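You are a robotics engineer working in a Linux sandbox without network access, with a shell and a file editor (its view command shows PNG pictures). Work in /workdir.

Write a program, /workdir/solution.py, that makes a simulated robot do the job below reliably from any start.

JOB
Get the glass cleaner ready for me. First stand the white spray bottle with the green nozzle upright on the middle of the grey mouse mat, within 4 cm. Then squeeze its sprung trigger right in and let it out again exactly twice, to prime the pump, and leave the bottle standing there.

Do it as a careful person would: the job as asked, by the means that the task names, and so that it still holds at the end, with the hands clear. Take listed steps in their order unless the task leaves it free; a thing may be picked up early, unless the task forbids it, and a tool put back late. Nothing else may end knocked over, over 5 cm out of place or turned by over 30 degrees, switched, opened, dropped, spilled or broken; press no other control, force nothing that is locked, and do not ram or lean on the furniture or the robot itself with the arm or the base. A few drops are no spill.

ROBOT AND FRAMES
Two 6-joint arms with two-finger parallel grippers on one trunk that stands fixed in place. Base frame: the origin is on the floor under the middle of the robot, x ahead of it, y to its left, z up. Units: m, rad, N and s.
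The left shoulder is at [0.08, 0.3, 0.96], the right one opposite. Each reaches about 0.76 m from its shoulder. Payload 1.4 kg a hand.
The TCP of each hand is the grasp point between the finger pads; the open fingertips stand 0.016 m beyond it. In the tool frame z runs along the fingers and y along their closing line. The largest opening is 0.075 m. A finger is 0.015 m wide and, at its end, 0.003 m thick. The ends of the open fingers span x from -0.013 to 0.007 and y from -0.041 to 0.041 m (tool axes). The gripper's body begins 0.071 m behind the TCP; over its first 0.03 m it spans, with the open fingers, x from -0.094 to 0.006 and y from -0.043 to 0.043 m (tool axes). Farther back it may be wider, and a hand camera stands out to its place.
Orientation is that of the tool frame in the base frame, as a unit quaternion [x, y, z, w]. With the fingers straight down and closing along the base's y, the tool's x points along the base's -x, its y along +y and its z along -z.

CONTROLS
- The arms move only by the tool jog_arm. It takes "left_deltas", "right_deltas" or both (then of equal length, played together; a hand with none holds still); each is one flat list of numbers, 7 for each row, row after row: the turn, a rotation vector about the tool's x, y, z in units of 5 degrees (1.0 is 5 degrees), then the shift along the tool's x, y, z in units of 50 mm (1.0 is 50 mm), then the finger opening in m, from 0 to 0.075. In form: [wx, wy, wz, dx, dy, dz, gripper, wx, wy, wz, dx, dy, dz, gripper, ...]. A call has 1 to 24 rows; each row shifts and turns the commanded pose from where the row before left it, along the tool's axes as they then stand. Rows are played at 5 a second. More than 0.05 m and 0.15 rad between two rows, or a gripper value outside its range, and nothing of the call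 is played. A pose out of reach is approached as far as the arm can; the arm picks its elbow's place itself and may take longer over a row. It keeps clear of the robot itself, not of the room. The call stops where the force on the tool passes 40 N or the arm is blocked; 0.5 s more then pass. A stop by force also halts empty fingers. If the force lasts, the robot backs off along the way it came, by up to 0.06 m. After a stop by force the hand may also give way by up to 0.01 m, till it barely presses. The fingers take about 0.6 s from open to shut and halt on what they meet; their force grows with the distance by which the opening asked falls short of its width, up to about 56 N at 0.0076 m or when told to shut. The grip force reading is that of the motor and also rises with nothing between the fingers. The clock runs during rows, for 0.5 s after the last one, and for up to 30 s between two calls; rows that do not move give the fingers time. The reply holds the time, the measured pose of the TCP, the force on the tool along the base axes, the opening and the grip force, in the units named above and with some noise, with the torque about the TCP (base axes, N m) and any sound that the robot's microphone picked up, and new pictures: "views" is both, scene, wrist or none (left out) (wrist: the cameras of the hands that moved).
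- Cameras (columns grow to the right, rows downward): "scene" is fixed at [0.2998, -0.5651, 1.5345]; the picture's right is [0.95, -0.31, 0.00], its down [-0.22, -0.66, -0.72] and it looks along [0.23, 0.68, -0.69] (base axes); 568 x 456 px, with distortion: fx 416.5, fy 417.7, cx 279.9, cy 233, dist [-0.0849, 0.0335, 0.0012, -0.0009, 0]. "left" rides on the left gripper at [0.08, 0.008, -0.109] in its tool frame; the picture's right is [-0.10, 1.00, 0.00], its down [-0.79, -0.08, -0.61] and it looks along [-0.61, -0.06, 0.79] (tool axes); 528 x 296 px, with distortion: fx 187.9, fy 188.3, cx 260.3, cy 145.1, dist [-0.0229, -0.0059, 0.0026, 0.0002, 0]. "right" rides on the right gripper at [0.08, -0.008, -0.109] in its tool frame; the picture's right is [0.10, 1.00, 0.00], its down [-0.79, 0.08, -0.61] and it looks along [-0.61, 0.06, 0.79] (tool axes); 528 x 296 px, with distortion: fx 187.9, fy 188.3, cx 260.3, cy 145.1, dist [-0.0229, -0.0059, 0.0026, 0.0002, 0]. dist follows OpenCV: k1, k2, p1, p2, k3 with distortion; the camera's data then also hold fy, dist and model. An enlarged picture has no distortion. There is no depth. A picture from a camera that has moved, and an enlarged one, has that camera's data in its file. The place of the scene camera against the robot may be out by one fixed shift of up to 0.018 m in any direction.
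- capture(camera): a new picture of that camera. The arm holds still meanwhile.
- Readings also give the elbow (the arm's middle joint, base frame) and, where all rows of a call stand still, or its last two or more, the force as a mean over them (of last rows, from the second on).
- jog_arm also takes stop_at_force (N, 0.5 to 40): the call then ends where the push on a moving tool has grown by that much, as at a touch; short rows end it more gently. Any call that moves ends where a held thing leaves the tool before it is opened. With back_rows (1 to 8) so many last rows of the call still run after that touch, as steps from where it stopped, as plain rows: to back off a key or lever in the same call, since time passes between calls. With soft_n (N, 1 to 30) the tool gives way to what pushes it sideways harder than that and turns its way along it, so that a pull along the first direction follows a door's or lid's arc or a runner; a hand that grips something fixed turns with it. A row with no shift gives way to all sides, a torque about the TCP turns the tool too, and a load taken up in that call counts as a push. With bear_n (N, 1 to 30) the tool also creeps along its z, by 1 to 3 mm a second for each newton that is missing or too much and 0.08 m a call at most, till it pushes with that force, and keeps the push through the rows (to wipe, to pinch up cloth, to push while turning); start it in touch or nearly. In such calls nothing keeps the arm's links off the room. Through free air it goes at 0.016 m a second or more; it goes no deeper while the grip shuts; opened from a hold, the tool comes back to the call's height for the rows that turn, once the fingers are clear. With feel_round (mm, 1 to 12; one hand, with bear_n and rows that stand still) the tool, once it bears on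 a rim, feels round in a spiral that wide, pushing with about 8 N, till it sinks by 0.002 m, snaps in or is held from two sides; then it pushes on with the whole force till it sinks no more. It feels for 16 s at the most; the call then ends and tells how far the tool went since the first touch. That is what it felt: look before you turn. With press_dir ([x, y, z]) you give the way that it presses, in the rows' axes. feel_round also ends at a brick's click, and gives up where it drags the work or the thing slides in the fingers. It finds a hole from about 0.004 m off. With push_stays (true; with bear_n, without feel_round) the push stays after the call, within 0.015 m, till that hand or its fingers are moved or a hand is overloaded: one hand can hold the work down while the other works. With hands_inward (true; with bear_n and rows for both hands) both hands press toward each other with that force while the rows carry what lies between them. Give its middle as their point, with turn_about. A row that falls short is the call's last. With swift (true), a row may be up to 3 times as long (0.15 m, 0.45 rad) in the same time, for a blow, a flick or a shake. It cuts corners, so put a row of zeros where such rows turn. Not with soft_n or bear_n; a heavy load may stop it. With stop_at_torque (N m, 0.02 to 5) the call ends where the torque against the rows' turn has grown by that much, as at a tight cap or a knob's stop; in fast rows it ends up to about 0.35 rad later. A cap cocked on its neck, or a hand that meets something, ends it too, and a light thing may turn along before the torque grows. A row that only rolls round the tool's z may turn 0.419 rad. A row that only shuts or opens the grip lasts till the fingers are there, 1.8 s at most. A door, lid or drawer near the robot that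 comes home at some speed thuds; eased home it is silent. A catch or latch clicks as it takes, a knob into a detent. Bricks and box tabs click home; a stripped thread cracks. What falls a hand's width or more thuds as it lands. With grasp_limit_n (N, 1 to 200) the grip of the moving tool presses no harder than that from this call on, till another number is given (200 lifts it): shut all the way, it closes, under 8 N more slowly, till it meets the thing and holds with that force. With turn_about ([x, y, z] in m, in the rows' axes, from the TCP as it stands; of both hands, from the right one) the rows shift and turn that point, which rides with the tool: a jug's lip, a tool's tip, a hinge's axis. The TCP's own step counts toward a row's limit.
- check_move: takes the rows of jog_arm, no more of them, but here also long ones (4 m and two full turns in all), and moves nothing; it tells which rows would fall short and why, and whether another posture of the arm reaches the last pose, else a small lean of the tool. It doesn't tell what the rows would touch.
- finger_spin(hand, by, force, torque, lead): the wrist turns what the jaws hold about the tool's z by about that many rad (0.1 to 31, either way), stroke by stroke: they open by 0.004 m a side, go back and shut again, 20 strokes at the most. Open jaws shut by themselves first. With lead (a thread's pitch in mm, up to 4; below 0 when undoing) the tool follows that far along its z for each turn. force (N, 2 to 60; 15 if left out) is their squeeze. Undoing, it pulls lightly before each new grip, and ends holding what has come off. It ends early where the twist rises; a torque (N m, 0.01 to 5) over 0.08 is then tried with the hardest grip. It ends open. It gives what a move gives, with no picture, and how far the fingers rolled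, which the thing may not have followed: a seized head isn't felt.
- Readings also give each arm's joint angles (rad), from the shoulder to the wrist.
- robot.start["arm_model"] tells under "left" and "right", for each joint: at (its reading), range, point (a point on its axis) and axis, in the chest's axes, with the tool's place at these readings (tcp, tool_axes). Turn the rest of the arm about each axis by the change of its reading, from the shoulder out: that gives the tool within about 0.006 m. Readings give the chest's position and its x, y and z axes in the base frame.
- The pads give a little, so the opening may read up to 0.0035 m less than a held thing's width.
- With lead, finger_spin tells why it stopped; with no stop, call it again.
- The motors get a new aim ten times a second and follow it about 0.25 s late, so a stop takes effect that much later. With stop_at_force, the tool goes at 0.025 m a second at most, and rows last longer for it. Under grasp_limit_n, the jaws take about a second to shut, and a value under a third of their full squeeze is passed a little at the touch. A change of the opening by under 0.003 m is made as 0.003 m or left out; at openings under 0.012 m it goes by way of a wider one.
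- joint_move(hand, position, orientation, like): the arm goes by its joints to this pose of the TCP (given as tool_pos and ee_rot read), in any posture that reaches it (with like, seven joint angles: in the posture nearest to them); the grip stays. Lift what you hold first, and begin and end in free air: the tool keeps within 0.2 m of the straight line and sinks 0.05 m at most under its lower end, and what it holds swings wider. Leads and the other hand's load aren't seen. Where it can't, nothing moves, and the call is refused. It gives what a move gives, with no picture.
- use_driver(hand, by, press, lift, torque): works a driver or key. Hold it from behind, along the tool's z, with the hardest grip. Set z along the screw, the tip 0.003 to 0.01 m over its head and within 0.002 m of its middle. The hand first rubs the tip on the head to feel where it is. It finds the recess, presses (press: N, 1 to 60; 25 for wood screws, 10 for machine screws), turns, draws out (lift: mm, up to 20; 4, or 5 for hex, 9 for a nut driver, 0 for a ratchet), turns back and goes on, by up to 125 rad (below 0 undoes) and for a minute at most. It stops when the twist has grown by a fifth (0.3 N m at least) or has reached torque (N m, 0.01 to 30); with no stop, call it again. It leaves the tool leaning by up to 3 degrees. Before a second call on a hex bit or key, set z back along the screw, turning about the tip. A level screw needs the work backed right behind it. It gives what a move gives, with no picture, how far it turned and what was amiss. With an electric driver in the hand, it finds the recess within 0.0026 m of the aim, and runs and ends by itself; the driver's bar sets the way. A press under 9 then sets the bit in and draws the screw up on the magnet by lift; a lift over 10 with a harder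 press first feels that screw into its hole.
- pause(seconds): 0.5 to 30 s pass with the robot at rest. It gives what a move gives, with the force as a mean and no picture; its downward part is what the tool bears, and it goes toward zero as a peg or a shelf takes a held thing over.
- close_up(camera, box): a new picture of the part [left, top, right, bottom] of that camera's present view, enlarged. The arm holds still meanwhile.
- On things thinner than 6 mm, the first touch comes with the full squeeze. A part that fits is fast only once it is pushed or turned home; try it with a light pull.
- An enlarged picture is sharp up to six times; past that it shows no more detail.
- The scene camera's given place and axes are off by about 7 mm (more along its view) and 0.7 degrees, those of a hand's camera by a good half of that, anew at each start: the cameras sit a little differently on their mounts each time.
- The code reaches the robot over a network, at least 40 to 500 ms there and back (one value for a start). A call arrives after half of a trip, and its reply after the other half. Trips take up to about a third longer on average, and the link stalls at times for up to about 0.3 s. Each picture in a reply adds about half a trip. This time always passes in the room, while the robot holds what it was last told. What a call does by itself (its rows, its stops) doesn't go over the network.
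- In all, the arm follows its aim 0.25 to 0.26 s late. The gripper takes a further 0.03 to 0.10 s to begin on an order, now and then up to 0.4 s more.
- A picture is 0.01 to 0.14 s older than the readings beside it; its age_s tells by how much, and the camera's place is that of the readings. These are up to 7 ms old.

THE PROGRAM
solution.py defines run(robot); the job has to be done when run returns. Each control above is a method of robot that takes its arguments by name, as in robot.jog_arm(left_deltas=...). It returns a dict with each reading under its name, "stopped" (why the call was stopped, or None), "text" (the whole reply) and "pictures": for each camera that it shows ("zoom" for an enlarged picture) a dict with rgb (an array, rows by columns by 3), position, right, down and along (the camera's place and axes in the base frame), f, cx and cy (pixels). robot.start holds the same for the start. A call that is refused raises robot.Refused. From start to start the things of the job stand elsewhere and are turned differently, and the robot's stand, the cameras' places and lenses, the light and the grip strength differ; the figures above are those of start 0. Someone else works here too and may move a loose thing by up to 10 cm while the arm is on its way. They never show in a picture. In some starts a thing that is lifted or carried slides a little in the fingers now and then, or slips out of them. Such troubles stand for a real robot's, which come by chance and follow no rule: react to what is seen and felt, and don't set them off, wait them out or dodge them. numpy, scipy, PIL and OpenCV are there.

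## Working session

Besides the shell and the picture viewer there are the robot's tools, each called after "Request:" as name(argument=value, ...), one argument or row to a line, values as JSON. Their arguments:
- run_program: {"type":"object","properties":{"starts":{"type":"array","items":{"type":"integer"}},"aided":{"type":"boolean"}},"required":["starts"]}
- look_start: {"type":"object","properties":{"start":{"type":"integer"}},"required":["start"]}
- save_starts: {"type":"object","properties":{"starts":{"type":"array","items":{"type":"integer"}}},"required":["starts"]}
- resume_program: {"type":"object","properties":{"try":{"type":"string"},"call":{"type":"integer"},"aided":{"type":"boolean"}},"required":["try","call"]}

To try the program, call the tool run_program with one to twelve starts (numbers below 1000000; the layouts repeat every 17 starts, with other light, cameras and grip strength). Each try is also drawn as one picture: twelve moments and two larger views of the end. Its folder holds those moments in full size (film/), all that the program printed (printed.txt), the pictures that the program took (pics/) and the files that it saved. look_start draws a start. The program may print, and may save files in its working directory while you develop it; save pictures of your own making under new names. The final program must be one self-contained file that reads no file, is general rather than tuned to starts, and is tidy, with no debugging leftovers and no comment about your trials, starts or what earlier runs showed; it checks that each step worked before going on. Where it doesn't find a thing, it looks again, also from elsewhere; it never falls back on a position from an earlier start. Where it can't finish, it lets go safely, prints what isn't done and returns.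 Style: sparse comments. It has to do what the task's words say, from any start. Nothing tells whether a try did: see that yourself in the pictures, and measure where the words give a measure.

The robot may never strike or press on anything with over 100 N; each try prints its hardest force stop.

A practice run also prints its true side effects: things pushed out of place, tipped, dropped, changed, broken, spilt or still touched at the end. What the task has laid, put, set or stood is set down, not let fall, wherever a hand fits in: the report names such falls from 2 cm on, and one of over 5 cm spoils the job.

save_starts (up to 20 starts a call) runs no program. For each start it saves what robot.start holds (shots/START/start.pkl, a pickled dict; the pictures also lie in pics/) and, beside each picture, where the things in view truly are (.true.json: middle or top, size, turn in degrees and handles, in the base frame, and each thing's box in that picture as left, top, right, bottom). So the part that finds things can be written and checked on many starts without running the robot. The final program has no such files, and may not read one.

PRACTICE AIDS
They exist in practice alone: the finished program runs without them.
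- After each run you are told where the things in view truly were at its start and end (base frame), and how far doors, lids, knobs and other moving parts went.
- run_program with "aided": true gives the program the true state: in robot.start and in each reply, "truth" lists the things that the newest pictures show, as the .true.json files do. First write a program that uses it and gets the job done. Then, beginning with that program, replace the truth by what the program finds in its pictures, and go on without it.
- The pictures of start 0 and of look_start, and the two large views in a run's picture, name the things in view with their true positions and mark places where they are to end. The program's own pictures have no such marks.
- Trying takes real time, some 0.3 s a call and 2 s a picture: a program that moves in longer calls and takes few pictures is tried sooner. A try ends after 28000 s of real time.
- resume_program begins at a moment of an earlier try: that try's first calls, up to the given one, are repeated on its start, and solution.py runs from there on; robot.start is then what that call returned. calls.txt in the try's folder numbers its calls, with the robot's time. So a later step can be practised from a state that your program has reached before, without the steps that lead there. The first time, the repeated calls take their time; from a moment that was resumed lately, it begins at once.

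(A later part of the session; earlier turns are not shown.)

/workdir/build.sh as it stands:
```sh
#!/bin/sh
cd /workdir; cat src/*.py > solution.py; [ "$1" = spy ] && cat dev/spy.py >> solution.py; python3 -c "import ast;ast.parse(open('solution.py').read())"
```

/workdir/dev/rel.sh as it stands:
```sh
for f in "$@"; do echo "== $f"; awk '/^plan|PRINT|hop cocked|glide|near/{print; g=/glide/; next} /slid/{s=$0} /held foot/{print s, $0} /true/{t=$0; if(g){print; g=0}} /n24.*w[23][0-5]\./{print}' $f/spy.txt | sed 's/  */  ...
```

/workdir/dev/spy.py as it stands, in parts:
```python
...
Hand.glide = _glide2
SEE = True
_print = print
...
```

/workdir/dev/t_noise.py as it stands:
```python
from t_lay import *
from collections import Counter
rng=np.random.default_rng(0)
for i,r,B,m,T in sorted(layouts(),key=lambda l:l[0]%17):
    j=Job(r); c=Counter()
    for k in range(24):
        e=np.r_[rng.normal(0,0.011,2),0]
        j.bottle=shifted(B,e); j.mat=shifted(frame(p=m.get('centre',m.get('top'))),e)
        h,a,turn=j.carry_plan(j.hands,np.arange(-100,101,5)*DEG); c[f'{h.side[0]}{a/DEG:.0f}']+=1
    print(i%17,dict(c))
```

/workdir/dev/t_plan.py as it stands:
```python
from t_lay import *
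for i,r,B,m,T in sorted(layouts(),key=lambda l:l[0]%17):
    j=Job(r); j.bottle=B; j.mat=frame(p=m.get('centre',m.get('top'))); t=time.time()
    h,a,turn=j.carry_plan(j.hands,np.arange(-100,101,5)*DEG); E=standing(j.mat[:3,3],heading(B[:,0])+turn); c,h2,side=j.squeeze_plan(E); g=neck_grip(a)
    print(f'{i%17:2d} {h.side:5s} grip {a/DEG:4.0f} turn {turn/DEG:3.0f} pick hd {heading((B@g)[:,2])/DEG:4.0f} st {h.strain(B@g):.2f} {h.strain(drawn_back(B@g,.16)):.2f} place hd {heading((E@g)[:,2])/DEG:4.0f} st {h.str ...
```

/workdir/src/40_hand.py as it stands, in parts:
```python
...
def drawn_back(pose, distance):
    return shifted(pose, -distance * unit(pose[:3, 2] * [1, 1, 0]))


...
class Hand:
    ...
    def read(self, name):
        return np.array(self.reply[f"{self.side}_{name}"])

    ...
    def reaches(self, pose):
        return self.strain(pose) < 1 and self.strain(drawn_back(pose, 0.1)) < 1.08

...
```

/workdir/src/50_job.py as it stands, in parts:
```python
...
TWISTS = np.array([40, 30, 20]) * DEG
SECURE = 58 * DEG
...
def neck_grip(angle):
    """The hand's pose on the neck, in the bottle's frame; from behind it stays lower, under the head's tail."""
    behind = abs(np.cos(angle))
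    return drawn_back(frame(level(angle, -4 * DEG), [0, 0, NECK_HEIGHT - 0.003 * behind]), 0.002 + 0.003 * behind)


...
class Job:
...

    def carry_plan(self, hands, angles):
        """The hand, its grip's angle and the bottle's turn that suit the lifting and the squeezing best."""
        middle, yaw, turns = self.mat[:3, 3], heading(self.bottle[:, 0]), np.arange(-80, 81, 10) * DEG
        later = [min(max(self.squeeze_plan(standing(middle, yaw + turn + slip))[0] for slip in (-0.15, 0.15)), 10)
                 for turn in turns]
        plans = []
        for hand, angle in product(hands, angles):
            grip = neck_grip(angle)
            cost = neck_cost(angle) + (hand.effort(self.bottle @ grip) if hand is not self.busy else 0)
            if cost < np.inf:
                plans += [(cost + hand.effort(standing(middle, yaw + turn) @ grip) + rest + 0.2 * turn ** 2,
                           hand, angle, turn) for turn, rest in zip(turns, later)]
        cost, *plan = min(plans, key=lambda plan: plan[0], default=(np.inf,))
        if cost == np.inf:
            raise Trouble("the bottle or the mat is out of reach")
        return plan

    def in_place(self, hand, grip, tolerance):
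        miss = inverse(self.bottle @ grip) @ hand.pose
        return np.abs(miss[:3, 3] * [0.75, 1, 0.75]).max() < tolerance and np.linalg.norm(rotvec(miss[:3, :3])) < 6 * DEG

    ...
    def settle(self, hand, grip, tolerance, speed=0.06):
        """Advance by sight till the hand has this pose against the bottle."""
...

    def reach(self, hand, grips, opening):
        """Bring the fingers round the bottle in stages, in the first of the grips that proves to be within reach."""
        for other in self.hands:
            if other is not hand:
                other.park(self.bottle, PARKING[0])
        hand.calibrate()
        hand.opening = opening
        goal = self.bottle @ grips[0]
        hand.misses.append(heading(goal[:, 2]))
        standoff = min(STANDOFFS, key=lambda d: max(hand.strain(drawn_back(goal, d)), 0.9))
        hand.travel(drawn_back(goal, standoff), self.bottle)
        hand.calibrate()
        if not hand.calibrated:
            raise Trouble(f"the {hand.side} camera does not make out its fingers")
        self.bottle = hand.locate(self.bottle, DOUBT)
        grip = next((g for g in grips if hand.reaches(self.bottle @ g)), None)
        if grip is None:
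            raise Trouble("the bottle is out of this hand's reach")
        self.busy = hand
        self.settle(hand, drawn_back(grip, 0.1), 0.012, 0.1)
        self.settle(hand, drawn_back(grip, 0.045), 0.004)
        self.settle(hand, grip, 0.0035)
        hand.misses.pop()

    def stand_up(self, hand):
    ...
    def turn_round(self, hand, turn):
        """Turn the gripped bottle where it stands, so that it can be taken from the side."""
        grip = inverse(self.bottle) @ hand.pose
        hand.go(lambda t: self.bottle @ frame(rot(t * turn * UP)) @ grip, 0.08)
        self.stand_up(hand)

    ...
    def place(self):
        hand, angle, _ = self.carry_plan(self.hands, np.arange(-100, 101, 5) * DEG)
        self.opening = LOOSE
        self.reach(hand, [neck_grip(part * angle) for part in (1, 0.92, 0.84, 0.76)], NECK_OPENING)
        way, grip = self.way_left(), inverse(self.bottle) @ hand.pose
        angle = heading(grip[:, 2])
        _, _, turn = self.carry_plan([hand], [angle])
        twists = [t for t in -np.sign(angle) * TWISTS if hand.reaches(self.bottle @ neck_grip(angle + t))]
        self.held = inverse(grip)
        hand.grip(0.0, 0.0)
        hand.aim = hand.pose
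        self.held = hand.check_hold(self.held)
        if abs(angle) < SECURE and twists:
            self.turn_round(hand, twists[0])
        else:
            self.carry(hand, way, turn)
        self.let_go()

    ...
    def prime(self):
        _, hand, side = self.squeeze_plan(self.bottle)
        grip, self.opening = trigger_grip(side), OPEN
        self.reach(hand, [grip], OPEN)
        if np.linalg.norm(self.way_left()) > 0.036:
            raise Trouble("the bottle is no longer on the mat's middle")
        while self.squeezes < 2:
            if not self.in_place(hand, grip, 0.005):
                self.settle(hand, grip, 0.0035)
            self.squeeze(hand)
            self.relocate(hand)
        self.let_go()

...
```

```bash
cd /workdir; for f in 047_start5100 045_start5100 023_start34 043_start3400 025_start34; do echo $f; grep -B7 -A3 -E "n8 .*/40 " runs/$f/spy.txt | grep -E "^#[0-9]+ t|locate" | cut -c1-135; done
```

```text
047_start5100
  locate [493.8 288.2 819.3] -61 hand [  1.4 -15.8 196.3] yaw 90.5 pitch -4.1 roll -0.3 lean [ 1.  -4.2]
#105 t250 r n3 p [ 500.4  274.3 1015.1] F [-3.6 -6.  -0.5] w64.3/64 f0   
#106 t252 r n8 p [ 498.5  280.2 1014.8] F [-3.1 -7.7  0.4] w51.8/40 f56   
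#107 t254 r n8 p [ 501.8  276.2 1010.1] F [0.6 2.7 0.5] w74.9/75 f0   
  locate [492.7 287.8 819.7] -63 hand [ -2.3 -14.6 190.4] yaw 92.3 pitch -3.3 roll 0.5 lean [ 1.4 -4. ]
#109 t256 r n3 p [ 501.9  276.  1006.3] F [ 0.7  1.6 -0.2] w64.3/64 f0   
#110 t258 r n8 p [ 496.2  283.  1005.9] F [-3.4 -5.9  0.5] w48.7/40 f51   
#111 t261 r n8 p [501.5 276.6 999.8] F [3.8 6.3 0.1] w74.9/75 f0   
045_start5100
  locate [498.6 285.3 819.6] -57 hand [  2.  -16.  196.4] yaw 89.4 pitch -4.2 roll -0.3 lean [ 1.1 -4.1]
#89 t222 r n3 p [ 505.9  271.6 1014. ] F [-4.9 -5.3  0.9] w63.6/64 f0   
#90 t224 r n8 p [ 503.7  276.9 1013.8] F [-2.6 -5.4 -0.2] w51.8/40 f56   
#91 t227 r n8 p [ 506.5  272.9 1006.6] F [-1.1 -1.7  0.6] w75.0/75 f0   
  locate [501.7 286.8 819.9] -59 hand [  8.4 -16.5 202.3] yaw 89.8 pitch -6.4 roll 0.9 lean [ 0.7 -4. ]
#95 t233 r n8 p [ 507.4  273.6 1015.8] F [-4.2 -5.5 -0.3] w75.0/75 f0   
  locate [500.1 286.  819.7] -61 hand [  0.1 -14.4 196.1] yaw 91.4 pitch -5.3 roll -0.1 lean [ 0.5 -4.2]
#97 t234 r n3 p [ 508.   273.6 1015.9] F [-1.6 -2.5 -0.4] w64.0/64 f0   
#98 t236 r n8 p [ 505.7  278.5 1015.2] F [-4.4 -8.   0.1] w52.0/40 f55   
#99 t239 r n8 p [ 509.3  274.8 1013.4] F [ 0.6  2.  -0.2] w75.0/75 f0   
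023_start34
  locate [481.5 281.2 818.5] -63 hand [  1.1 -16.5 196.7] yaw 89.7 pitch -4.7 roll 0.4 lean [ 0.7 -4.1]
#67 t212 r n3 p [ 487.8  266.6 1013.8] F [-2.8 -4.   0.7] w63.7/64 f0   
#68 t214 r n8 p [ 486.4  272.5 1013.9] F [-2.7 -5.  -0.9] w51.8/40 f56   
#69 t218 r n8 p [ 490.1  269.  1011. ] F [3.8 6.2 1.6] w75.1/75 f0   
  locate [481.6 280.  819.4] -66 hand [ -2.7 -13.6 191.6] yaw 92.1 pitch -3.3 roll 0.2 lean [ 1.4 -3.9]
#71 t220 r n3 p [ 490.1  268.4 1008.8] F [-1.6 -0.3  0.2] w64.1/64 f0   
#72 t222 r n8 p [ 487.8  273.3 1008.7] F [-3.9 -6.8 -0.5] w51.1/40 f55   
#73 t225 r n8 p [ 490.4  269.7 1002.9] F [ 2.6  4.5 -0.6] w75.1/75 f0   
043_start3400
  locate [501.9 286.8 820.3] -44 hand [  0.7 -16.8 194.8] yaw 89.9 pitch -4.1 roll -0.2 lean [ 1.6 -3.4]
#41 t100 r n3 p [ 513.3  275.7 1015.5] F [-1.2 -0.8  0.7] w64.0/64 f0   
#42 t102 r n8 p [ 508.5  279.6 1015.1] F [-3.3 -5.   0.4] w51.8/40 f56   
#43 t105 r n8 p [ 513.   276.3 1013.1] F [-6.1 -7.7 -0.1] w74.7/75 f0   
  locate [501.9 285.8 820.8] -45 hand [ -0.8 -14.6 192.3] yaw 91.2 pitch -3.5 roll 0.9 lean [ 1.7 -3.4]
#45 t107 r n3 p [ 513.7  275.8 1013.9] F [-3.  -2.7 -0.3] w63.6/64 f0   
#46 t110 r n8 p [ 509.   280.1 1013.7] F [-3.2 -4.8  0. ] w51.8/40 f55   
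#47 t112 r n8 p [ 513.4  276.1 1012.7] F [-1.8 -2.4  1.6] w74.7/75 f0   
025_start34
  locate [493.9 284.7 819.8] -47 hand [  1.7 -15.4 194.8] yaw 90.1 pitch -4.5 roll -0.0 lean [ 1.4 -3.4]
#61 t180 r n3 p [ 504.1  272.8 1014.2] F [-2.4 -1.3  0. ] w63.7/64 f0   
#62 t183 r n8 p [ 499.3  277.8 1013.4] F [-3.8 -7.   1.4] w51.8/40 f55   
#63 t186 r n8 p [ 504.7  273.7 1014.5] F [2.  3.1 1.7] w74.7/75 f0   
  locate [493.7 283.5 820.8] -47 hand [ -1.3 -14.7 193.7] yaw 90.8 pitch -3.6 roll 0.2 lean [ 1.7 -3.3]
#65 t188 r n3 p [ 505.3  273.4 1014. ] F [-0.3 -1.2  0.8] w63.7/64 f0   
#66 t190 r n8 p [ 500.6  277.3 1013.5] F [-4.  -4.7  1.3] w51.8/40 f55   
#67 t193 r n8 p [ 505.5  274.4 1012.2] F [1.9 2.9 0.1] w74.9/75 f0   
```

```bash
cd /workdir; python3 - <<'EOF'
p='src/50_job.py'; s=open(p).read()
s=s.replace('''        self.settle(hand, drawn_back(grip, 0.045), 0.004)
        self.settle(hand, grip, 0.0035)
        hand.misses.pop()
''','''        self.close_in(hand, grip)
        hand.misses.pop()
''')
s=s.replace('''    def reach(self, hand, grips, opening):''','''    def close_in(self, hand, grip):
        """Take up the joints' slack with the fingertips still clear of the bottle, then go in."""
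        self.settle(hand, drawn_back(grip, 0.045), 0.004)
        self.settle(hand, grip, 0.0035)

    def reach(self, hand, grips, opening):''')
s=s.replace('''            if not self.in_place(hand, grip, 0.005):
                self.settle(hand, grip, 0.0035)
''','''            if not self.in_place(hand, grip, 0.0035):
                self.close_in(hand, grip)
''')
s=s.replace('''    def carry_plan(self, hands, angles):''','''    def twists(self, hand, angle):
        """The turns on the spot after which this hand could take the bottle more from the side."""
        return [t for t in -np.sign(angle) * TWISTS if hand.reaches(self.bottle @ neck_grip(angle + t))]

    def carry_plan(self, hands, angles):''')
s=s.replace('''            if cost < np.inf:
                plans +=''','''            if cost < np.inf:
                if abs(angle) < SECURE and not (self.placed or self.twists(hand, angle)):
                    cost += 3
                plans +=''')
s=s.replace('''        twists = [t for t in -np.sign(angle) * TWISTS if hand.reaches(self.bottle @ neck_grip(angle + t))]
''','''        twists = [turn] if self.placed else self.twists(hand, angle)
''')
s=s.replace('''"""Turn the gripped bottle where it stands, so that it can be taken from the side."""''','''"""Turn the gripped bottle where it stands."""''')
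open(p,'w').write(s)
p='dev/spy.py'; s=open(p).read(); s=s.replace("SEE = True","SEE = False"); open(p,'w').write(s)
EOF
./build.sh spy; cd dev; python3 t_noise.py; python3 t_plan.py
```

```text
0 {'l65': 14, 'r90': 4, 'l75': 3, 'l70': 2, 'l55': 1}
1 {'r65': 24}
2 {'r45': 14, 'r65': 5, 'r40': 3, 'r50': 2}
3 {'r-40': 22, 'r-45': 2}
4 {'r90': 24}
5 {'r85': 18, 'r80': 3, 'r75': 3}
6 {'r-80': 11, 'r-85': 10, 'r-90': 3}
7 {'r75': 16, 'r70': 8}
8 {'r-80': 20, 'r-75': 4}
9 {'r95': 21, 'r100': 3}
10 {'l-90': 1, 'r-75': 4, 'r-85': 14, 'r-80': 4, 'l-95': 1}
11 {'r100': 15, 'r95': 7, 'r90': 2}
12 {'r75': 24}
13 {'r40': 10, 'r45': 14}
14 {'r-40': 15, 'r-45': 6, 'r-50': 2, 'r-65': 1}
15 {'r-70': 11, 'r-65': 5, 'r-75': 8}
16 {'r65': 24}
 0 left  grip   65 turn  20 pick hd    2 st 0.68 0.48 place hd   22 st 0.62 0.80 | right  1 hd   47 cost 1.12 st 0.23 t 0.1
 1 right grip   65 turn -30 pick hd   59 st 0.65 0.87 place hd   29 st 0.32 0.41 | right  1 hd   54 cost 0.30 st 0.45 t 0.1
 2 right grip   45 turn -30 pick hd   45 st 0.50 0.67 place hd   15 st 0.45 0.57 | right  1 hd   60 cost 0.50 st 0.54 t 0.1
 3 right grip  -40 turn  60 pick hd  -10 st 0.44 0.61 place hd   50 st 0.22 0.56 | left  -1 hd    0 cost 0.79 st 0.83 t 0.1
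 4 right grip   90 turn  20 pick hd   14 st 0.23 0.66 place hd   34 st 0.31 0.26 | right  1 hd   34 cost 0.11 st 0.42 t 0.1
 5 right grip   85 turn -20 pick hd   49 st 0.46 0.61 place hd   29 st 0.32 0.40 | right  1 hd   34 cost 0.19 st 0.51 t 0.1
 6 right grip  -80 turn   0 pick hd   14 st 0.45 0.39 place hd   14 st 0.58 0.73 | right -1 hd    4 cost 1.82 st 1.18 t 0.0
 7 right grip   75 turn -30 pick hd   50 st 0.56 0.74 place hd   20 st 0.40 0.52 | right  1 hd   35 cost 0.30 st 0.58 t 0.1
 8 right grip  -80 turn  60 pick hd  -12 st 0.48 0.66 place hd   48 st 0.44 0.21 | right -1 hd   38 cost 0.33 st 0.33 t 0.1
 9 right grip   95 turn  40 pick hd  -10 st 0.43 0.62 place hd   30 st 0.21 0.35 | right  1 hd   25 cost 0.14 st 0.48 t 0.1
10 right grip  -85 turn  50 pick hd   -8 st 0.46 0.64 place hd   42 st 0.51 0.17 | right -1 hd   37 cost 0.38 st 0.31 t 0.1
11 right grip   95 turn  30 pick hd    4 st 0.66 0.38 place hd   34 st 0.47 0.19 | right  1 hd   29 cost 0.24 st 0.35 t 0.1
12 right grip   75 turn -20 pick hd   48 st 0.48 0.65 place hd   28 st 0.27 0.39 | right  1 hd   43 cost 0.26 st 0.52 t 0.1
13 right grip   45 turn -40 pick hd   55 st 0.59 0.78 place hd   15 st 0.57 0.69 | right  1 hd   60 cost 0.38 st 0.42 t 0.1
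14 right grip  -40 turn  60 pick hd    9 st 0.78 0.27 place hd   69 st 0.55 0.40 | right -1 hd   19 cost 1.11 st 0.67 t 0.1
15 right grip  -70 turn  20 pick hd    5 st 0.75 0.36 place hd   25 st 0.27 0.38 | left  -1 hd    5 cost 0.61 st 0.78 t 0.1
16 right grip   65 turn -20 pick hd   49 st 0.52 0.71 place hd   29 st 0.30 0.39 | right  1 hd   54 cost 0.35 st 0.51 t 0.1
```

Request:
run_program(
  starts=[5100,34,17,51,3400,68],
  aided=true,
)

```text
start 5100: the program ran to its end; ended at 123 s after 50 calls; force stops 0; side effects: none; picture: runs/048_start5100/film.png
truly, at the start (base frame, m): spray bottle middle [0.736, 0.059, 0.935], turned 117.0 degrees; mouse mat middle [0.511, 0.288, 0.802], turned -109.0 degrees; spray bottle trigger middle [0.753, 0.026, 1.025], turned to -0.0 degrees (shut 0.0, open 20.0); yellow order book cover middle [0.651, 0.251, 0.63], turned to -0.0 degrees (shut 0.0, open 185.0); mobile phone middle [0.75, 0.258, 0.805], turned -115.0 degrees; yellow order book middle [0.647, 0.25, 0.625], turned -6.0 degrees; dial middle [0.78, 0.49, 0.848], turned to 0.0 degrees (shut 0.0, open 355.0); timer middle [0.78, 0.49, 0.817], turned -100.0 degrees
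truly, at the end (base frame, m): spray bottle middle [0.515, 0.288, 0.938], turned 136.0 degrees; mouse mat middle [0.511, 0.288, 0.802], turned -109.0 degrees; spray bottle trigger middle [0.541, 0.263, 1.029], turned to -0.0 degrees (shut 0.0, open 20.0)
truly, parts that move: spray bottle trigger turns from 0 (shut) to 20 (open) degrees: -0 at the start, -0 to 20 on the way, -0 at the end; yellow order book cover turns from 0 (shut) to 185 (open) degrees: -0 at the start, -0 to -0 on the way, -0 at the end; dial turns from 0 (shut) to 355 (open) degrees: 0 at the start, 0 to 0 on the way, 0 at the end; tablet cover turns from 0 (shut) to 180 (open) degrees: -0 at the start, -0 to -0 on the way, -0 at the end; red hardback notebook cover turns from 0 (shut) to 185 (open) degrees: -0 at the start, -0 to -0 on the way, -0 at the end; lilac notebook cover turns from 0 (shut) to 180 (open) degrees: 0 at the start, 0 to 0 on the way, 0 at the end; white notebook cover turns from 0 (shut) to 180 (open) degrees: 0 at the start, 0 to 0 on the way, 0 at the end; maroon notebook cover turns from 0 (shut) to 180 (open) degrees: 0 at the start, 0 to 0 on the way, 0 at the end
Done: the bottle stands on the middle of the mat and its pump is primed.

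start 34: the program ran to its end; ended at 128 s after 50 calls; force stops 0; side effects: none; picture: runs/048_start34/film.png
truly, at the start (base frame, m): spray bottle middle [0.736, 0.059, 0.935], turned 117.0 degrees; mouse mat middle [0.511, 0.288, 0.802], turned -109.0 degrees; spray bottle trigger middle [0.753, 0.026, 1.025], turned to -0.0 degrees (shut 0.0, open 20.0); yellow order book cover middle [0.651, 0.251, 0.63], turned to -0.0 degrees (shut 0.0, open 185.0); mobile phone middle [0.75, 0.258, 0.805], turned -115.0 degrees; yellow order book middle [0.647, 0.25, 0.625], turned -6.0 degrees; dial middle [0.78, 0.49, 0.848], turned to 0.0 degrees (shut 0.0, open 355.0); timer middle [0.78, 0.49, 0.817], turned -100.0 degrees
truly, at the end (base frame, m): spray bottle middle [0.503, 0.286, 0.938], turned 136.0 degrees; mouse mat middle [0.511, 0.288, 0.802], turned -109.0 degrees; spray bottle trigger middle [0.53, 0.261, 1.029], turned to -0.0 degrees (shut 0.0, open 20.0)
truly, parts that move: spray bottle trigger turns from 0 (shut) to 20 (open) degrees: -0 at the start, -0 to 20 on the way, -0 at the end; yellow order book cover turns from 0 (shut) to 185 (open) degrees: -0 at the start, -0 to -0 on the way, -0 at the end; dial turns from 0 (shut) to 355 (open) degrees: 0 at the start, 0 to 0 on the way, 0 at the end; tablet cover turns from 0 (shut) to 180 (open) degrees: -0 at the start, -0 to -0 on the way, -0 at the end; red hardback notebook cover turns from 0 (shut) to 185 (open) degrees: -0 at the start, -0 to -0 on the way, -0 at the end; lilac notebook cover turns from 0 (shut) to 180 (open) degrees: 0 at the start, 0 to 0 on the way, 0 at the end; white notebook cover turns from 0 (shut) to 180 (open) degrees: 0 at the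 start, 0 to 0 on the way, 0 at the end; maroon notebook cover turns from 0 (shut) to 180 (open) degrees: 0 at the start, 0 to 0 on the way, 0 at the end
Done: the bottle stands on the middle of the mat and its pump is primed.

start 17: the program ran to its end; ended at 150 s after 58 calls; force stops 0; side effects: none; picture: runs/048_start17/film.png
truly, at the start (base frame, m): spray bottle middle [0.736, 0.059, 0.935], turned 117.0 degrees; mouse mat middle [0.511, 0.288, 0.802], turned -109.0 degrees; spray bottle trigger middle [0.753, 0.026, 1.025], turned to -0.0 degrees (shut 0.0, open 20.0); yellow order book cover middle [0.651, 0.251, 0.63], turned to -0.0 degrees (shut 0.0, open 185.0); mobile phone middle [0.75, 0.258, 0.805], turned -115.0 degrees; yellow order book middle [0.647, 0.25, 0.625], turned -6.0 degrees; dial middle [0.78, 0.49, 0.848], turned to 0.0 degrees (shut 0.0, open 355.0); timer middle [0.78, 0.49, 0.817], turned -100.0 degrees
truly, at the end (base frame, m): spray bottle middle [0.512, 0.279, 0.938], turned 135.0 degrees; mouse mat middle [0.511, 0.288, 0.802], turned -109.0 degrees; spray bottle trigger middle [0.538, 0.253, 1.029], turned to -0.0 degrees (shut 0.0, open 20.0)
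truly, parts that move: spray bottle trigger turns from 0 (shut) to 20 (open) degrees: -0 at the start, -0 to 20 on the way, -0 at the end; yellow order book cover turns from 0 (shut) to 185 (open) degrees: -0 at the start, -0 to -0 on the way, -0 at the end; dial turns from 0 (shut) to 355 (open) degrees: 0 at the start, 0 to 0 on the way, 0 at the end; black hardback notebook cover turns from 0 (shut) to 185 (open) degrees: -0 at the start, -0 to -0 on the way, -0 at the end; small brown notebook cover turns from 0 (shut) to 180 (open) degrees: -0 at the start, -0 to -0 on the way, -0 at the end; pink exercise book cover turns from 0 (shut) to 185 (open) degrees: -0 at the start, -0 to -0 on the way, -0 at the end; red diary cover turns from 0 (shut) to 185 (open) degrees: -0 at the start, -0 to -0 on the way, -0 at the end; white notebook cover turns from 0 (shut) to 180 (open) degrees: 0 at the start, 0 to 0 on the way, 0 at the end
Setback: the bottle is out of this hand's reach
Done: the bottle stands on the middle of the mat and its pump is primed.

start 51: the program ran to its end; ended at 363 s after 129 calls; force stops 0; side effects: none; picture: runs/048_start51/film.png
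truly, at the start (base frame, m): spray bottle middle [0.736, 0.059, 0.935], turned 117.0 degrees; mouse mat middle [0.511, 0.288, 0.802], turned -109.0 degrees; spray bottle trigger middle [0.753, 0.026, 1.025], turned to -0.0 degrees (shut 0.0, open 20.0); yellow order book cover middle [0.651, 0.251, 0.63], turned to -0.0 degrees (shut 0.0, open 185.0); mobile phone middle [0.75, 0.258, 0.805], turned -115.0 degrees; yellow order book middle [0.647, 0.25, 0.625], turned -6.0 degrees; dial middle [0.78, 0.49, 0.848], turned to 0.0 degrees (shut 0.0, open 355.0); timer middle [0.78, 0.49, 0.817], turned -100.0 degrees
truly, at the end (base frame, m): spray bottle middle [0.505, 0.281, 0.938], turned 119.0 degrees; mouse mat middle [0.511, 0.288, 0.802], turned -109.0 degrees; spray bottle trigger middle [0.523, 0.249, 1.029], turned to -0.0 degrees (shut 0.0, open 20.0)
truly, parts that move: spray bottle trigger turns from 0 (shut) to 20 (open) degrees: -0 at the start, -0 to 20 on the way, -0 at the end; yellow order book cover turns from 0 (shut) to 185 (open) degrees: -0 at the start, -0 to -0 on the way, -0 at the end; dial turns from 0 (shut) to 355 (open) degrees: 0 at the start, 0 to 0 on the way, 0 at the end; red hardback notebook cover turns from 0 (shut) to 185 (open) degrees: -0 at the start, -0 to -0 on the way, -0 at the end; lilac notebook cover turns from 0 (shut) to 180 (open) degrees: 0 at the start, 0 to 0 on the way, 0 at the end; white notebook cover turns from 0 (shut) to 180 (open) degrees: 0 at the start, 0 to 0 on the way, 0 at the end; maroon notebook cover turns from 0 (shut) to 180 (open) degrees: 0 at the start, 0 to 0 on the way, 0 at the end; tablet cover turns from 0 (shut) to 180 (open) degrees: -0 at the start, -0 to -0 on the way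, -0 at the end
Done: the bottle stands on the middle of the mat and its pump is primed.

start 3400: the program ran to its end; ended at 129 s after 50 calls; force stops 0; side effects: none; picture: runs/048_start3400/film.png
truly, at the start (base frame, m): spray bottle middle [0.736, 0.059, 0.935], turned 117.0 degrees; mouse mat middle [0.511, 0.288, 0.802], turned -109.0 degrees; spray bottle trigger middle [0.753, 0.026, 1.025], turned to -0.0 degrees (shut 0.0, open 20.0); yellow order book cover middle [0.651, 0.251, 0.63], turned to -0.0 degrees (shut 0.0, open 185.0); mobile phone middle [0.75, 0.258, 0.805], turned -115.0 degrees; yellow order book middle [0.647, 0.25, 0.625], turned -6.0 degrees; dial middle [0.78, 0.49, 0.848], turned to 0.0 degrees (shut 0.0, open 355.0); timer middle [0.78, 0.49, 0.817], turned -100.0 degrees
truly, at the end (base frame, m): spray bottle middle [0.508, 0.279, 0.938], turned 136.0 degrees; mouse mat middle [0.511, 0.288, 0.802], turned -108.0 degrees; spray bottle trigger middle [0.534, 0.254, 1.029], turned to -0.0 degrees (shut 0.0, open 20.0)
truly, parts that move: spray bottle trigger turns from 0 (shut) to 20 (open) degrees: -0 at the start, -0 to 20 on the way, -0 at the end; yellow order book cover turns from 0 (shut) to 185 (open) degrees: -0 at the start, -0 to -0 on the way, -0 at the end; dial turns from 0 (shut) to 355 (open) degrees: 0 at the start, 0 to 0 on the way, 0 at the end; tablet cover turns from 0 (shut) to 180 (open) degrees: -0 at the start, -0 to -0 on the way, -0 at the end; red hardback notebook cover turns from 0 (shut) to 185 (open) degrees: -0 at the start, -0 to -0 on the way, -0 at the end; lilac notebook cover turns from 0 (shut) to 180 (open) degrees: 0 at the start, 0 to 0 on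 the way, 0 at the end; white notebook cover turns from 0 (shut) to 180 (open) degrees: 0 at the start, 0 to 0 on the way, 0 at the end; maroon notebook cover turns from 0 (shut) to 180 (open) degrees: 0 at the start, 0 to 0 on the way, 0 at the end
Done: the bottle stands on the middle of the mat and its pump is primed.

start 68: the program ran to its end; ended at 610 s after 236 calls; force stops 0; side effects: none; picture: runs/048_start68/film.png
truly, at the start (base frame, m): spray bottle middle [0.736, 0.059, 0.935], turned 117.0 degrees; mouse mat middle [0.511, 0.288, 0.802], turned -109.0 degrees; spray bottle trigger middle [0.753, 0.026, 1.025], turned to -0.0 degrees (shut 0.0, open 20.0); yellow order book cover middle [0.651, 0.251, 0.63], turned to -0.0 degrees (shut 0.0, open 185.0); mobile phone middle [0.75, 0.258, 0.805], turned -115.0 degrees; yellow order book middle [0.647, 0.25, 0.625], turned -6.0 degrees; dial middle [0.78, 0.49, 0.848], turned to 0.0 degrees (shut 0.0, open 355.0); timer middle [0.78, 0.49, 0.817], turned -100.0 degrees
truly, at the end (base frame, m): spray bottle middle [0.516, 0.217, 0.938], turned 100.0 degrees; mouse mat middle [0.511, 0.288, 0.802], turned -108.0 degrees; spray bottle trigger middle [0.523, 0.181, 1.029], turned to -0.0 degrees (shut 0.0, open 20.0); mobile phone middle [0.75, 0.258, 0.805], turned -115.0 degrees; yellow order book cover middle [0.651, 0.251, 0.63], turned to -0.0 degrees (shut 0.0, open 185.0); yellow order book middle [0.647, 0.25, 0.625], turned -6.0 degrees
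truly, parts that move: spray bottle trigger turns from 0 (shut) to 20 (open) degrees: -0 at the start, -0 to -0 on the way, -0 at the end; yellow order book cover turns from 0 (shut) to 185 (open) degrees: -0 at the start, -0 to -0 on the way, -0 at the end; dial turns from 0 (shut) to 355 (open) degrees: 0 at the start, 0 to 0 on the way, 0 at the end; black hardback notebook cover turns from 0 (shut) to 185 (open) degrees: -0 at the start, -0 to -0 on the way, -0 at the end; small brown notebook cover turns from 0 (shut) to 180 (open) degrees: -0 at the start, -0 to -0 on the way, -0 at the end; pink exercise book cover turns from 0 (shut) to 185 (open) degrees: -0 at the start, -0 to -0 on the way, -0 at the end; red diary cover turns from 0 (shut) to 185 (open) degrees: -0 at the start, -0 to -0 on the way, -0 at the end; white notebook cover turns from 0 (shut) to 180 (open) degrees: 0 at the start, 0 to 0 on the way, 0 at the end
Setback: the bottle is out of this hand's reach
Setback: the bottle is out of this hand's reach
Setback: the bottle is out of this hand's reach
Setback: the bottle is out of this hand's reach
Setback: the bottle is out of this hand's reach
Not done: the bottle was not seen standing on the middle of the mat.
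Not done: the trigger was squeezed 0 of 2 times.
```

```bash
cd /workdir; cp dev/final_v4.py solution.py; for s in 68 51; do echo "== $s"; awk '/^plan|PRINT|hop cocked|afar|  mat|  way/{print; next} /slid/{s=$0} /held foot/{print s, $0} /true/{t=$0} /n24.*w[23][0-5]\./{print}' runs/048_start$s/spy.txt | sed 's/  */ /g; s/trig.*//; s/off .*//' | cut -c1-130 | awk '!/^ mat/' | head -90; done
```

```text
== 68
 afar 0.81 [734.7 -4.1 803. ] -65
plan right grip 90 turn 10 from [734.7 -4.1 803. ] -65
PRINT Setback: the bottle is out of this hand's reach
 afar 0.81 [734.7 -4.1 803. ] -66
plan right grip 75 turn 40 from [734.7 -4.1 803. ] -66
PRINT Setback: the bottle is out of this hand's reach
 afar 0.81 [734.7 -4.1 803. ] -65
plan right grip 90 turn 30 from [734.7 -4.1 803. ] -65
PRINT Setback: the bottle is out of this hand's reach
 afar 0.81 [734.7 -4.1 803. ] -65
plan right grip 70 turn 40 from [734.7 -4.1 803. ] -65
PRINT Setback: the bottle is out of this hand's reach
 afar 0.81 [734.7 -4.1 803. ] -65
plan right grip 90 turn 30 from [734.7 -4.1 803. ] -65
PRINT Setback: the bottle is out of this hand's reach
 afar 0.81 [734.7 -4.1 803. ] -65
plan left grip 45 turn 30 from [734.7 -4.1 803. ] -65
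 afar 0.78 [734.4 -4.5 803. ] -66
 way [-211.1 157.5 -0. ]
plan left grip 45 turn 30 from [726.3 59.9 824.3] -63
 slid 0.68 hand [ 2.9 -0.1 179.9] yaw 41.3 pitch -4.5 roll -1.3 held foot [725.2 61.7 824.9] tilt [ 0.3 -0.7] 
 slid 0.78 hand [ 2.5 -0. 180.3] yaw 42.1 pitch -4.4 roll -1.3 held foot [732.9 69. 821.5] tilt [-0.7 -1.6] 
 slid 0.77 hand [ 2.6 -0. 180.3] yaw 42.0 pitch -4.4 roll -1.3 held foot [733.8 70.4 821.4] tilt [-0.2 -1. ] 
 afar 0.79 [739.7 6.1 803. ] -101
plan left grip 90 turn 20 from [739.7 6.1 803. ] -101
 afar 0.73 [739.4 6.1 803. ] -101
 way [-214.4 146. -0. ]
plan left grip 89 turn 20 from [729.7 71.4 821. ] -99
 slid 0.73 hand [ 3. 0.1 184.6] yaw 89.3 pitch -2.9 roll 0.7 held foot [732.5 69.2 822.7] tilt [-0.5 0.4] 
#70 t199 l n24 p [ 517.8 215.7 1008.5] F [-0.7 -0.4 1.3] w30.5/0 f56 
 hop cocked 0.68
 slid 0.79 hand [ 2.9 0.2 183.4] yaw 89.2 pitch -4.6 roll 0.1 held foot [513.9 218. 825.1] tilt [ 2.1 -0.6] 
 slid 0.80 hand [ 2.8 0.1 183.5] yaw 89.3 pitch -5.1 roll 0.1 held foot [512.1 218. 823.2] tilt [ 1.2 -0. ] 
 afar 0.84 [528.1 156.3 803. ] -81
 way [ 6.2 -0.6 -0. ]
 afar 0.88 [527.8 155.1 803. ] -81
plan left grip 90 turn 0 from [527.8 155.1 803. ] -81
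 afar 0.83 [527.9 155.4 803. ] -81
 way [ 2.8 1.4 -0. ]
plan left grip 90 turn 0 from [512.7 218.7 822.4] -78
 slid 0.77 hand [ 0.6 -0. 185. ] yaw 89.3 pitch -3.5 roll -0.2 held foot [514.7 219.1 823.1] tilt [-0.3 -0.1] 
#93 t254 l n24 p [ 518. 219.7 1009.9] F [-0.2 0.5 2.6] w32.0/0 f56 
 hop cocked 0.68
 slid 0.76 hand [ 0.1 -0.1 184.5] yaw 88.8 pitch -5.3 roll -0.2 held foot [510.6 219.6 825.6] tilt [2.3 0.1] 
 slid 0.77 hand [ -0.1 -0.1 184.8] yaw 90.1 pitch -5.7 roll -0.4 held foot [508.3 219.9 823.4] tilt [0.8 0. ] 
 afar 0.86 [523.5 158. 803. ] -80
 way [ 9.2 0.1 -0. ]
 afar 0.89 [522.9 157.6 803. ] -81
plan left grip 90 turn 0 from [522.9 157.6 803. ] -81
 afar 0.84 [523.2 157.8 803. ] -81
 way [ 8. -1.2 -0. ]
plan left grip 90 turn 0 from [507.5 221. 822.8] -78
 slid 0.72 hand [ 1.1 0.3 184.7] yaw 88.7 pitch -2.4 roll 0.4 held foot [512.4 220.1 823. ] tilt [-1.4 0.2] 
#116 t311 l n24 p [ 522.1 218.6 1009.9] F [-2.7 1.9 1.2] w31.5/0 f56 
 hop cocked 0.60
 slid 0.74 hand [ 0.4 0.3 184.6] yaw 89.2 pitch -4.3 roll 0.4 held foot [513.8 217.9 825.4] tilt [2.7 0.2] 
 slid 0.75 hand [ 0.2 0.3 184.6] yaw 89.0 pitch -4.6 roll 0.4 held foot [512.7 218. 823.9] tilt [1.3 0.2] 
 afar 0.82 [524.3 157.7 803. ] -79
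 way [ 7.7 0.6 -0. ]
 afar 0.89 [522.7 156.3 803. ] -80
plan left grip 90 turn 0 from [522.7 156.3 803. ] -80
 afar 0.83 [523. 156.9 803. ] -81
 way [ 8.4 -0.9 -0. ]
plan left grip 90 turn 0 from [507.1 220.7 822.7] -78
 slid 0.73 hand [ 1.3 0.1 186.2] yaw 88.7 pitch -2.5 roll 0.0 held foot [512.6 220.2 822.9] tilt [-1.4 0.1] 
#139 t368 l n24 p [ 521.8 219.8 1011.2] F [ 0.3 -1.1 1.5] w32.3/0 f56 
 hop cocked 0.59
 slid 0.73 hand [ 0.5 0.1 186.1] yaw 89.0 pitch -4.6 roll 0.1 held foot [515.1 219.9 825.3] tilt [ 2.2 -0. ] 
 slid 0.73 hand [ 0.3 0.1 186. ] yaw 89.0 pitch -4.9 roll 0.1 held foot [513.4 218.5 823.9] tilt [1.1 0.2] 
 afar 0.82 [525.2 158.1 803. ] -80
 way [ 7.5 0.4 -0. ]
 afar 0.89 [524.2 157.2 803. ] -83
plan left grip 95 turn 0 from [524.2 157.2 803. ] -83
 afar 0.83 [524.5 157.4 803. ] -82
 way [ 7.3 -1.4 -0. ]
plan left grip 95 turn 0 from [508.2 221. 821.3] -80
 slid 0.77 hand [ 3.4 0.6 183.7] yaw 95.1 pitch -2.6 roll 0.5 held foot [514.2 221. 822.6] tilt [-1.4 -0. ] 
#162 t426 l n24 p [ 520.1 219.4 1008.6] F [-0.3 -0.6 1.4] w30.7/0 f56 
 hop cocked 0.60
 slid 0.76 hand [ 2.1 0.4 184.3] yaw 94.9 pitch -4.7 roll 0.6 held foot [513.3 218.7 824.4] tilt [2.8 0.3] 
 slid 0.78 hand [ 3.1 0.7 182.5] yaw 94.6 pitch -5.1 roll 0.5 held foot [513.2 218. 824.7] tilt [1.3 0.2] 
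 afar 0.84 [523.6 157.5 803. ] -81
 way [ 8.3 1.3 -0. ]
 afar 0.89 [521.6 155.9 803. ] -80
plan left grip 90 turn 0 from [521.6 155.9 803. ] -80
 afar 0.84 [521.9 156.8 803. ] -81
 way [ 9.1 -0.6 -0. ]
plan left grip 90 turn 0 from [506.6 220.3 822.8] -78
 slid 0.75 hand [ 2.6 -0.2 185.7] yaw 90.1 pitch -3.3 roll -0.4 held foot [507.8 220.8 823. ] tilt [-0.2 -0.3] 
#184 t481 l n24 p [ 516.5 220.2 1010.5] F [-0.6 0.2 2.2] w31.5/0 f56 
== 51
 afar 0.85 [721.9 71.4 803. ] -63
plan left grip 70 turn 20 from [721.9 71.4 803. ] -63
 afar 0.73 [721.6 71.5 803. ] -63
 way [-221.6 228.7 -0. ]
plan left grip 70 turn 20 from [728.8 60.5 824.6] -63
 slid 0.73 hand [ 2.8 -0.2 183.9] yaw 69.9 pitch -2.7 roll -0.0 held foot [727.6 59.8 821.2] tilt [-0.4 0.3] 
#18 t46 l n24 p [ 508.7 292.3 1031.9] F [-1.3 0.8 3.9] w34.2/0 f56 
 hop cocked 0.68
 slid 0.66 hand [ 7.4 -0.6 209.1] yaw 98.8 pitch -14.5 roll -8.4 held foot [479.3 299.5 824.8] tilt [ 9.7 -0.8] 
 slid 0.64 hand [ 7.2 -0.5 208.5] yaw 99.3 pitch -15.4 roll -8.8 held foot [475.7 301.3 824. ] tilt [ 7.3 -0.3] 
 afar 0.63 [498.2 317.8 803. ] -70
 way [ 31. -11.9 -0. ]
 afar 0.91 [482.5 315.9 803. ] -75
plan left grip 50 turn 50 from [482.5 315.9 803. ] -75
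 afar 0.88 [482.6 315.6 803. ] -75
 way [ 17.9 -14.9 -0. ]
plan left grip 50 turn 50 from [488.4 298.6 825.8] -74
 slid 0.67 hand [ 2.3 0.5 184.1] yaw 42.0 pitch -4.5 roll -0.5 held foot [481.9 301. 821.7] tilt [ 1.4 -0.3] 
 hop cocked 0.90
 slid 0.74 hand [ 8.1 -0.1 188.3] yaw 41.1 pitch -11.8 roll -0.4 held foot [490. 284.9 825. ] tilt [5.6 2.5] 
 slid 0.70 hand [ 7.6 -0.2 188.6] yaw 41.0 pitch -12.5 roll -0.8 held foot [486.4 284. 824.5] tilt [5.5 2.2] 
 afar 0.83 [502.9 315.8 803. ] -14
 way [ -2.7 -14.5 -0. ]
 afar 0.90 [489.9 300.1 803. ] -14
plan right grip 85 turn -30 from [489.9 300.1 803. ] -14
 afar 0.54 [578.7 343.2 803. ] 83
 way [10.6 0.9 -0. ]
plan right grip 85 turn -20 from [492.2 292.3 819.6] -17
 slid 0.74 hand [ 1.3 -0.3 185.2] yaw 84.8 pitch -3.6 roll -0.6 held foot [492.8 294.4 820.6] tilt [ 0.2 -0.3] 
#66 t188 r n24 p [ 505.6 294.1 1028.6] F [ 1.7 -0.7 -2.4] w32.5/0 f56 
 hop cocked -0.45
 slid 0.64 hand [ 0.7 -0.2 205.2] yaw 102.6 pitch -18.5 roll -0.2 held foot [474.3 265.3 827.8] tilt [8.8 8.2] 
 slid 0.73 hand [ 0.7 -0.3 205.5] yaw 103.7 pitch -19.1 roll -0.7 held foot [472.1 266.8 821.5] tilt [ 1.7 -0.6] 
 afar 0.69 [479.4 280.7 803. ] -52
 way [20.9 20.3 -0. ]
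 afar 0.90 [472.9 268.1 803. ] -59
plan right grip 100 turn 0 from [472.9 268.1 803. ] -59
 afar 0.72 [473.2 267. 803. ] -59
 way [27.1 33.8 -0. ]
plan right grip 99 turn 0 from [476.2 258.6 818.2] -59
 slid 0.71 hand [ 2.3 -0.4 185.1] yaw 101.9 pitch -2.3 roll -0.2 held foot [478.2 264.2 819.3] tilt [-0.4 -1.3] 
#90 t262 r n24 p [ 503.9 296.6 1008.2] F [-1.5 -2.3 0.1] w31.8/0 f56 
 hop cocked -0.18
 slid 0.69 hand [ 1.3 0. 184.7] yaw 99.8 pitch -4.6 roll 0.6 held foot [499.7 289.2 823.7] tilt [1.6 2.5] 
 slid 0.70 hand [ 0.4 0.1 184.5] yaw 99.3 pitch -6.1 roll 0.5 held foot [498.9 289.2 821.6] tilt [0.8 0.6] 
 afar 0.69 [500. 311.9 803. ] -56
 way [ 0.2 -10.7 -0. ]
 afar 0.89 [493.9 296. 803. ] -59
 afar 0.66 [493.6 295.1 803. ] -60
 way [ 6.6 5. -0. ]
 afar 0.89 [493.7 294.6 803. ] -61
PRINT Done: the bottle stands on the middle of the mat and its pump is primed.
```

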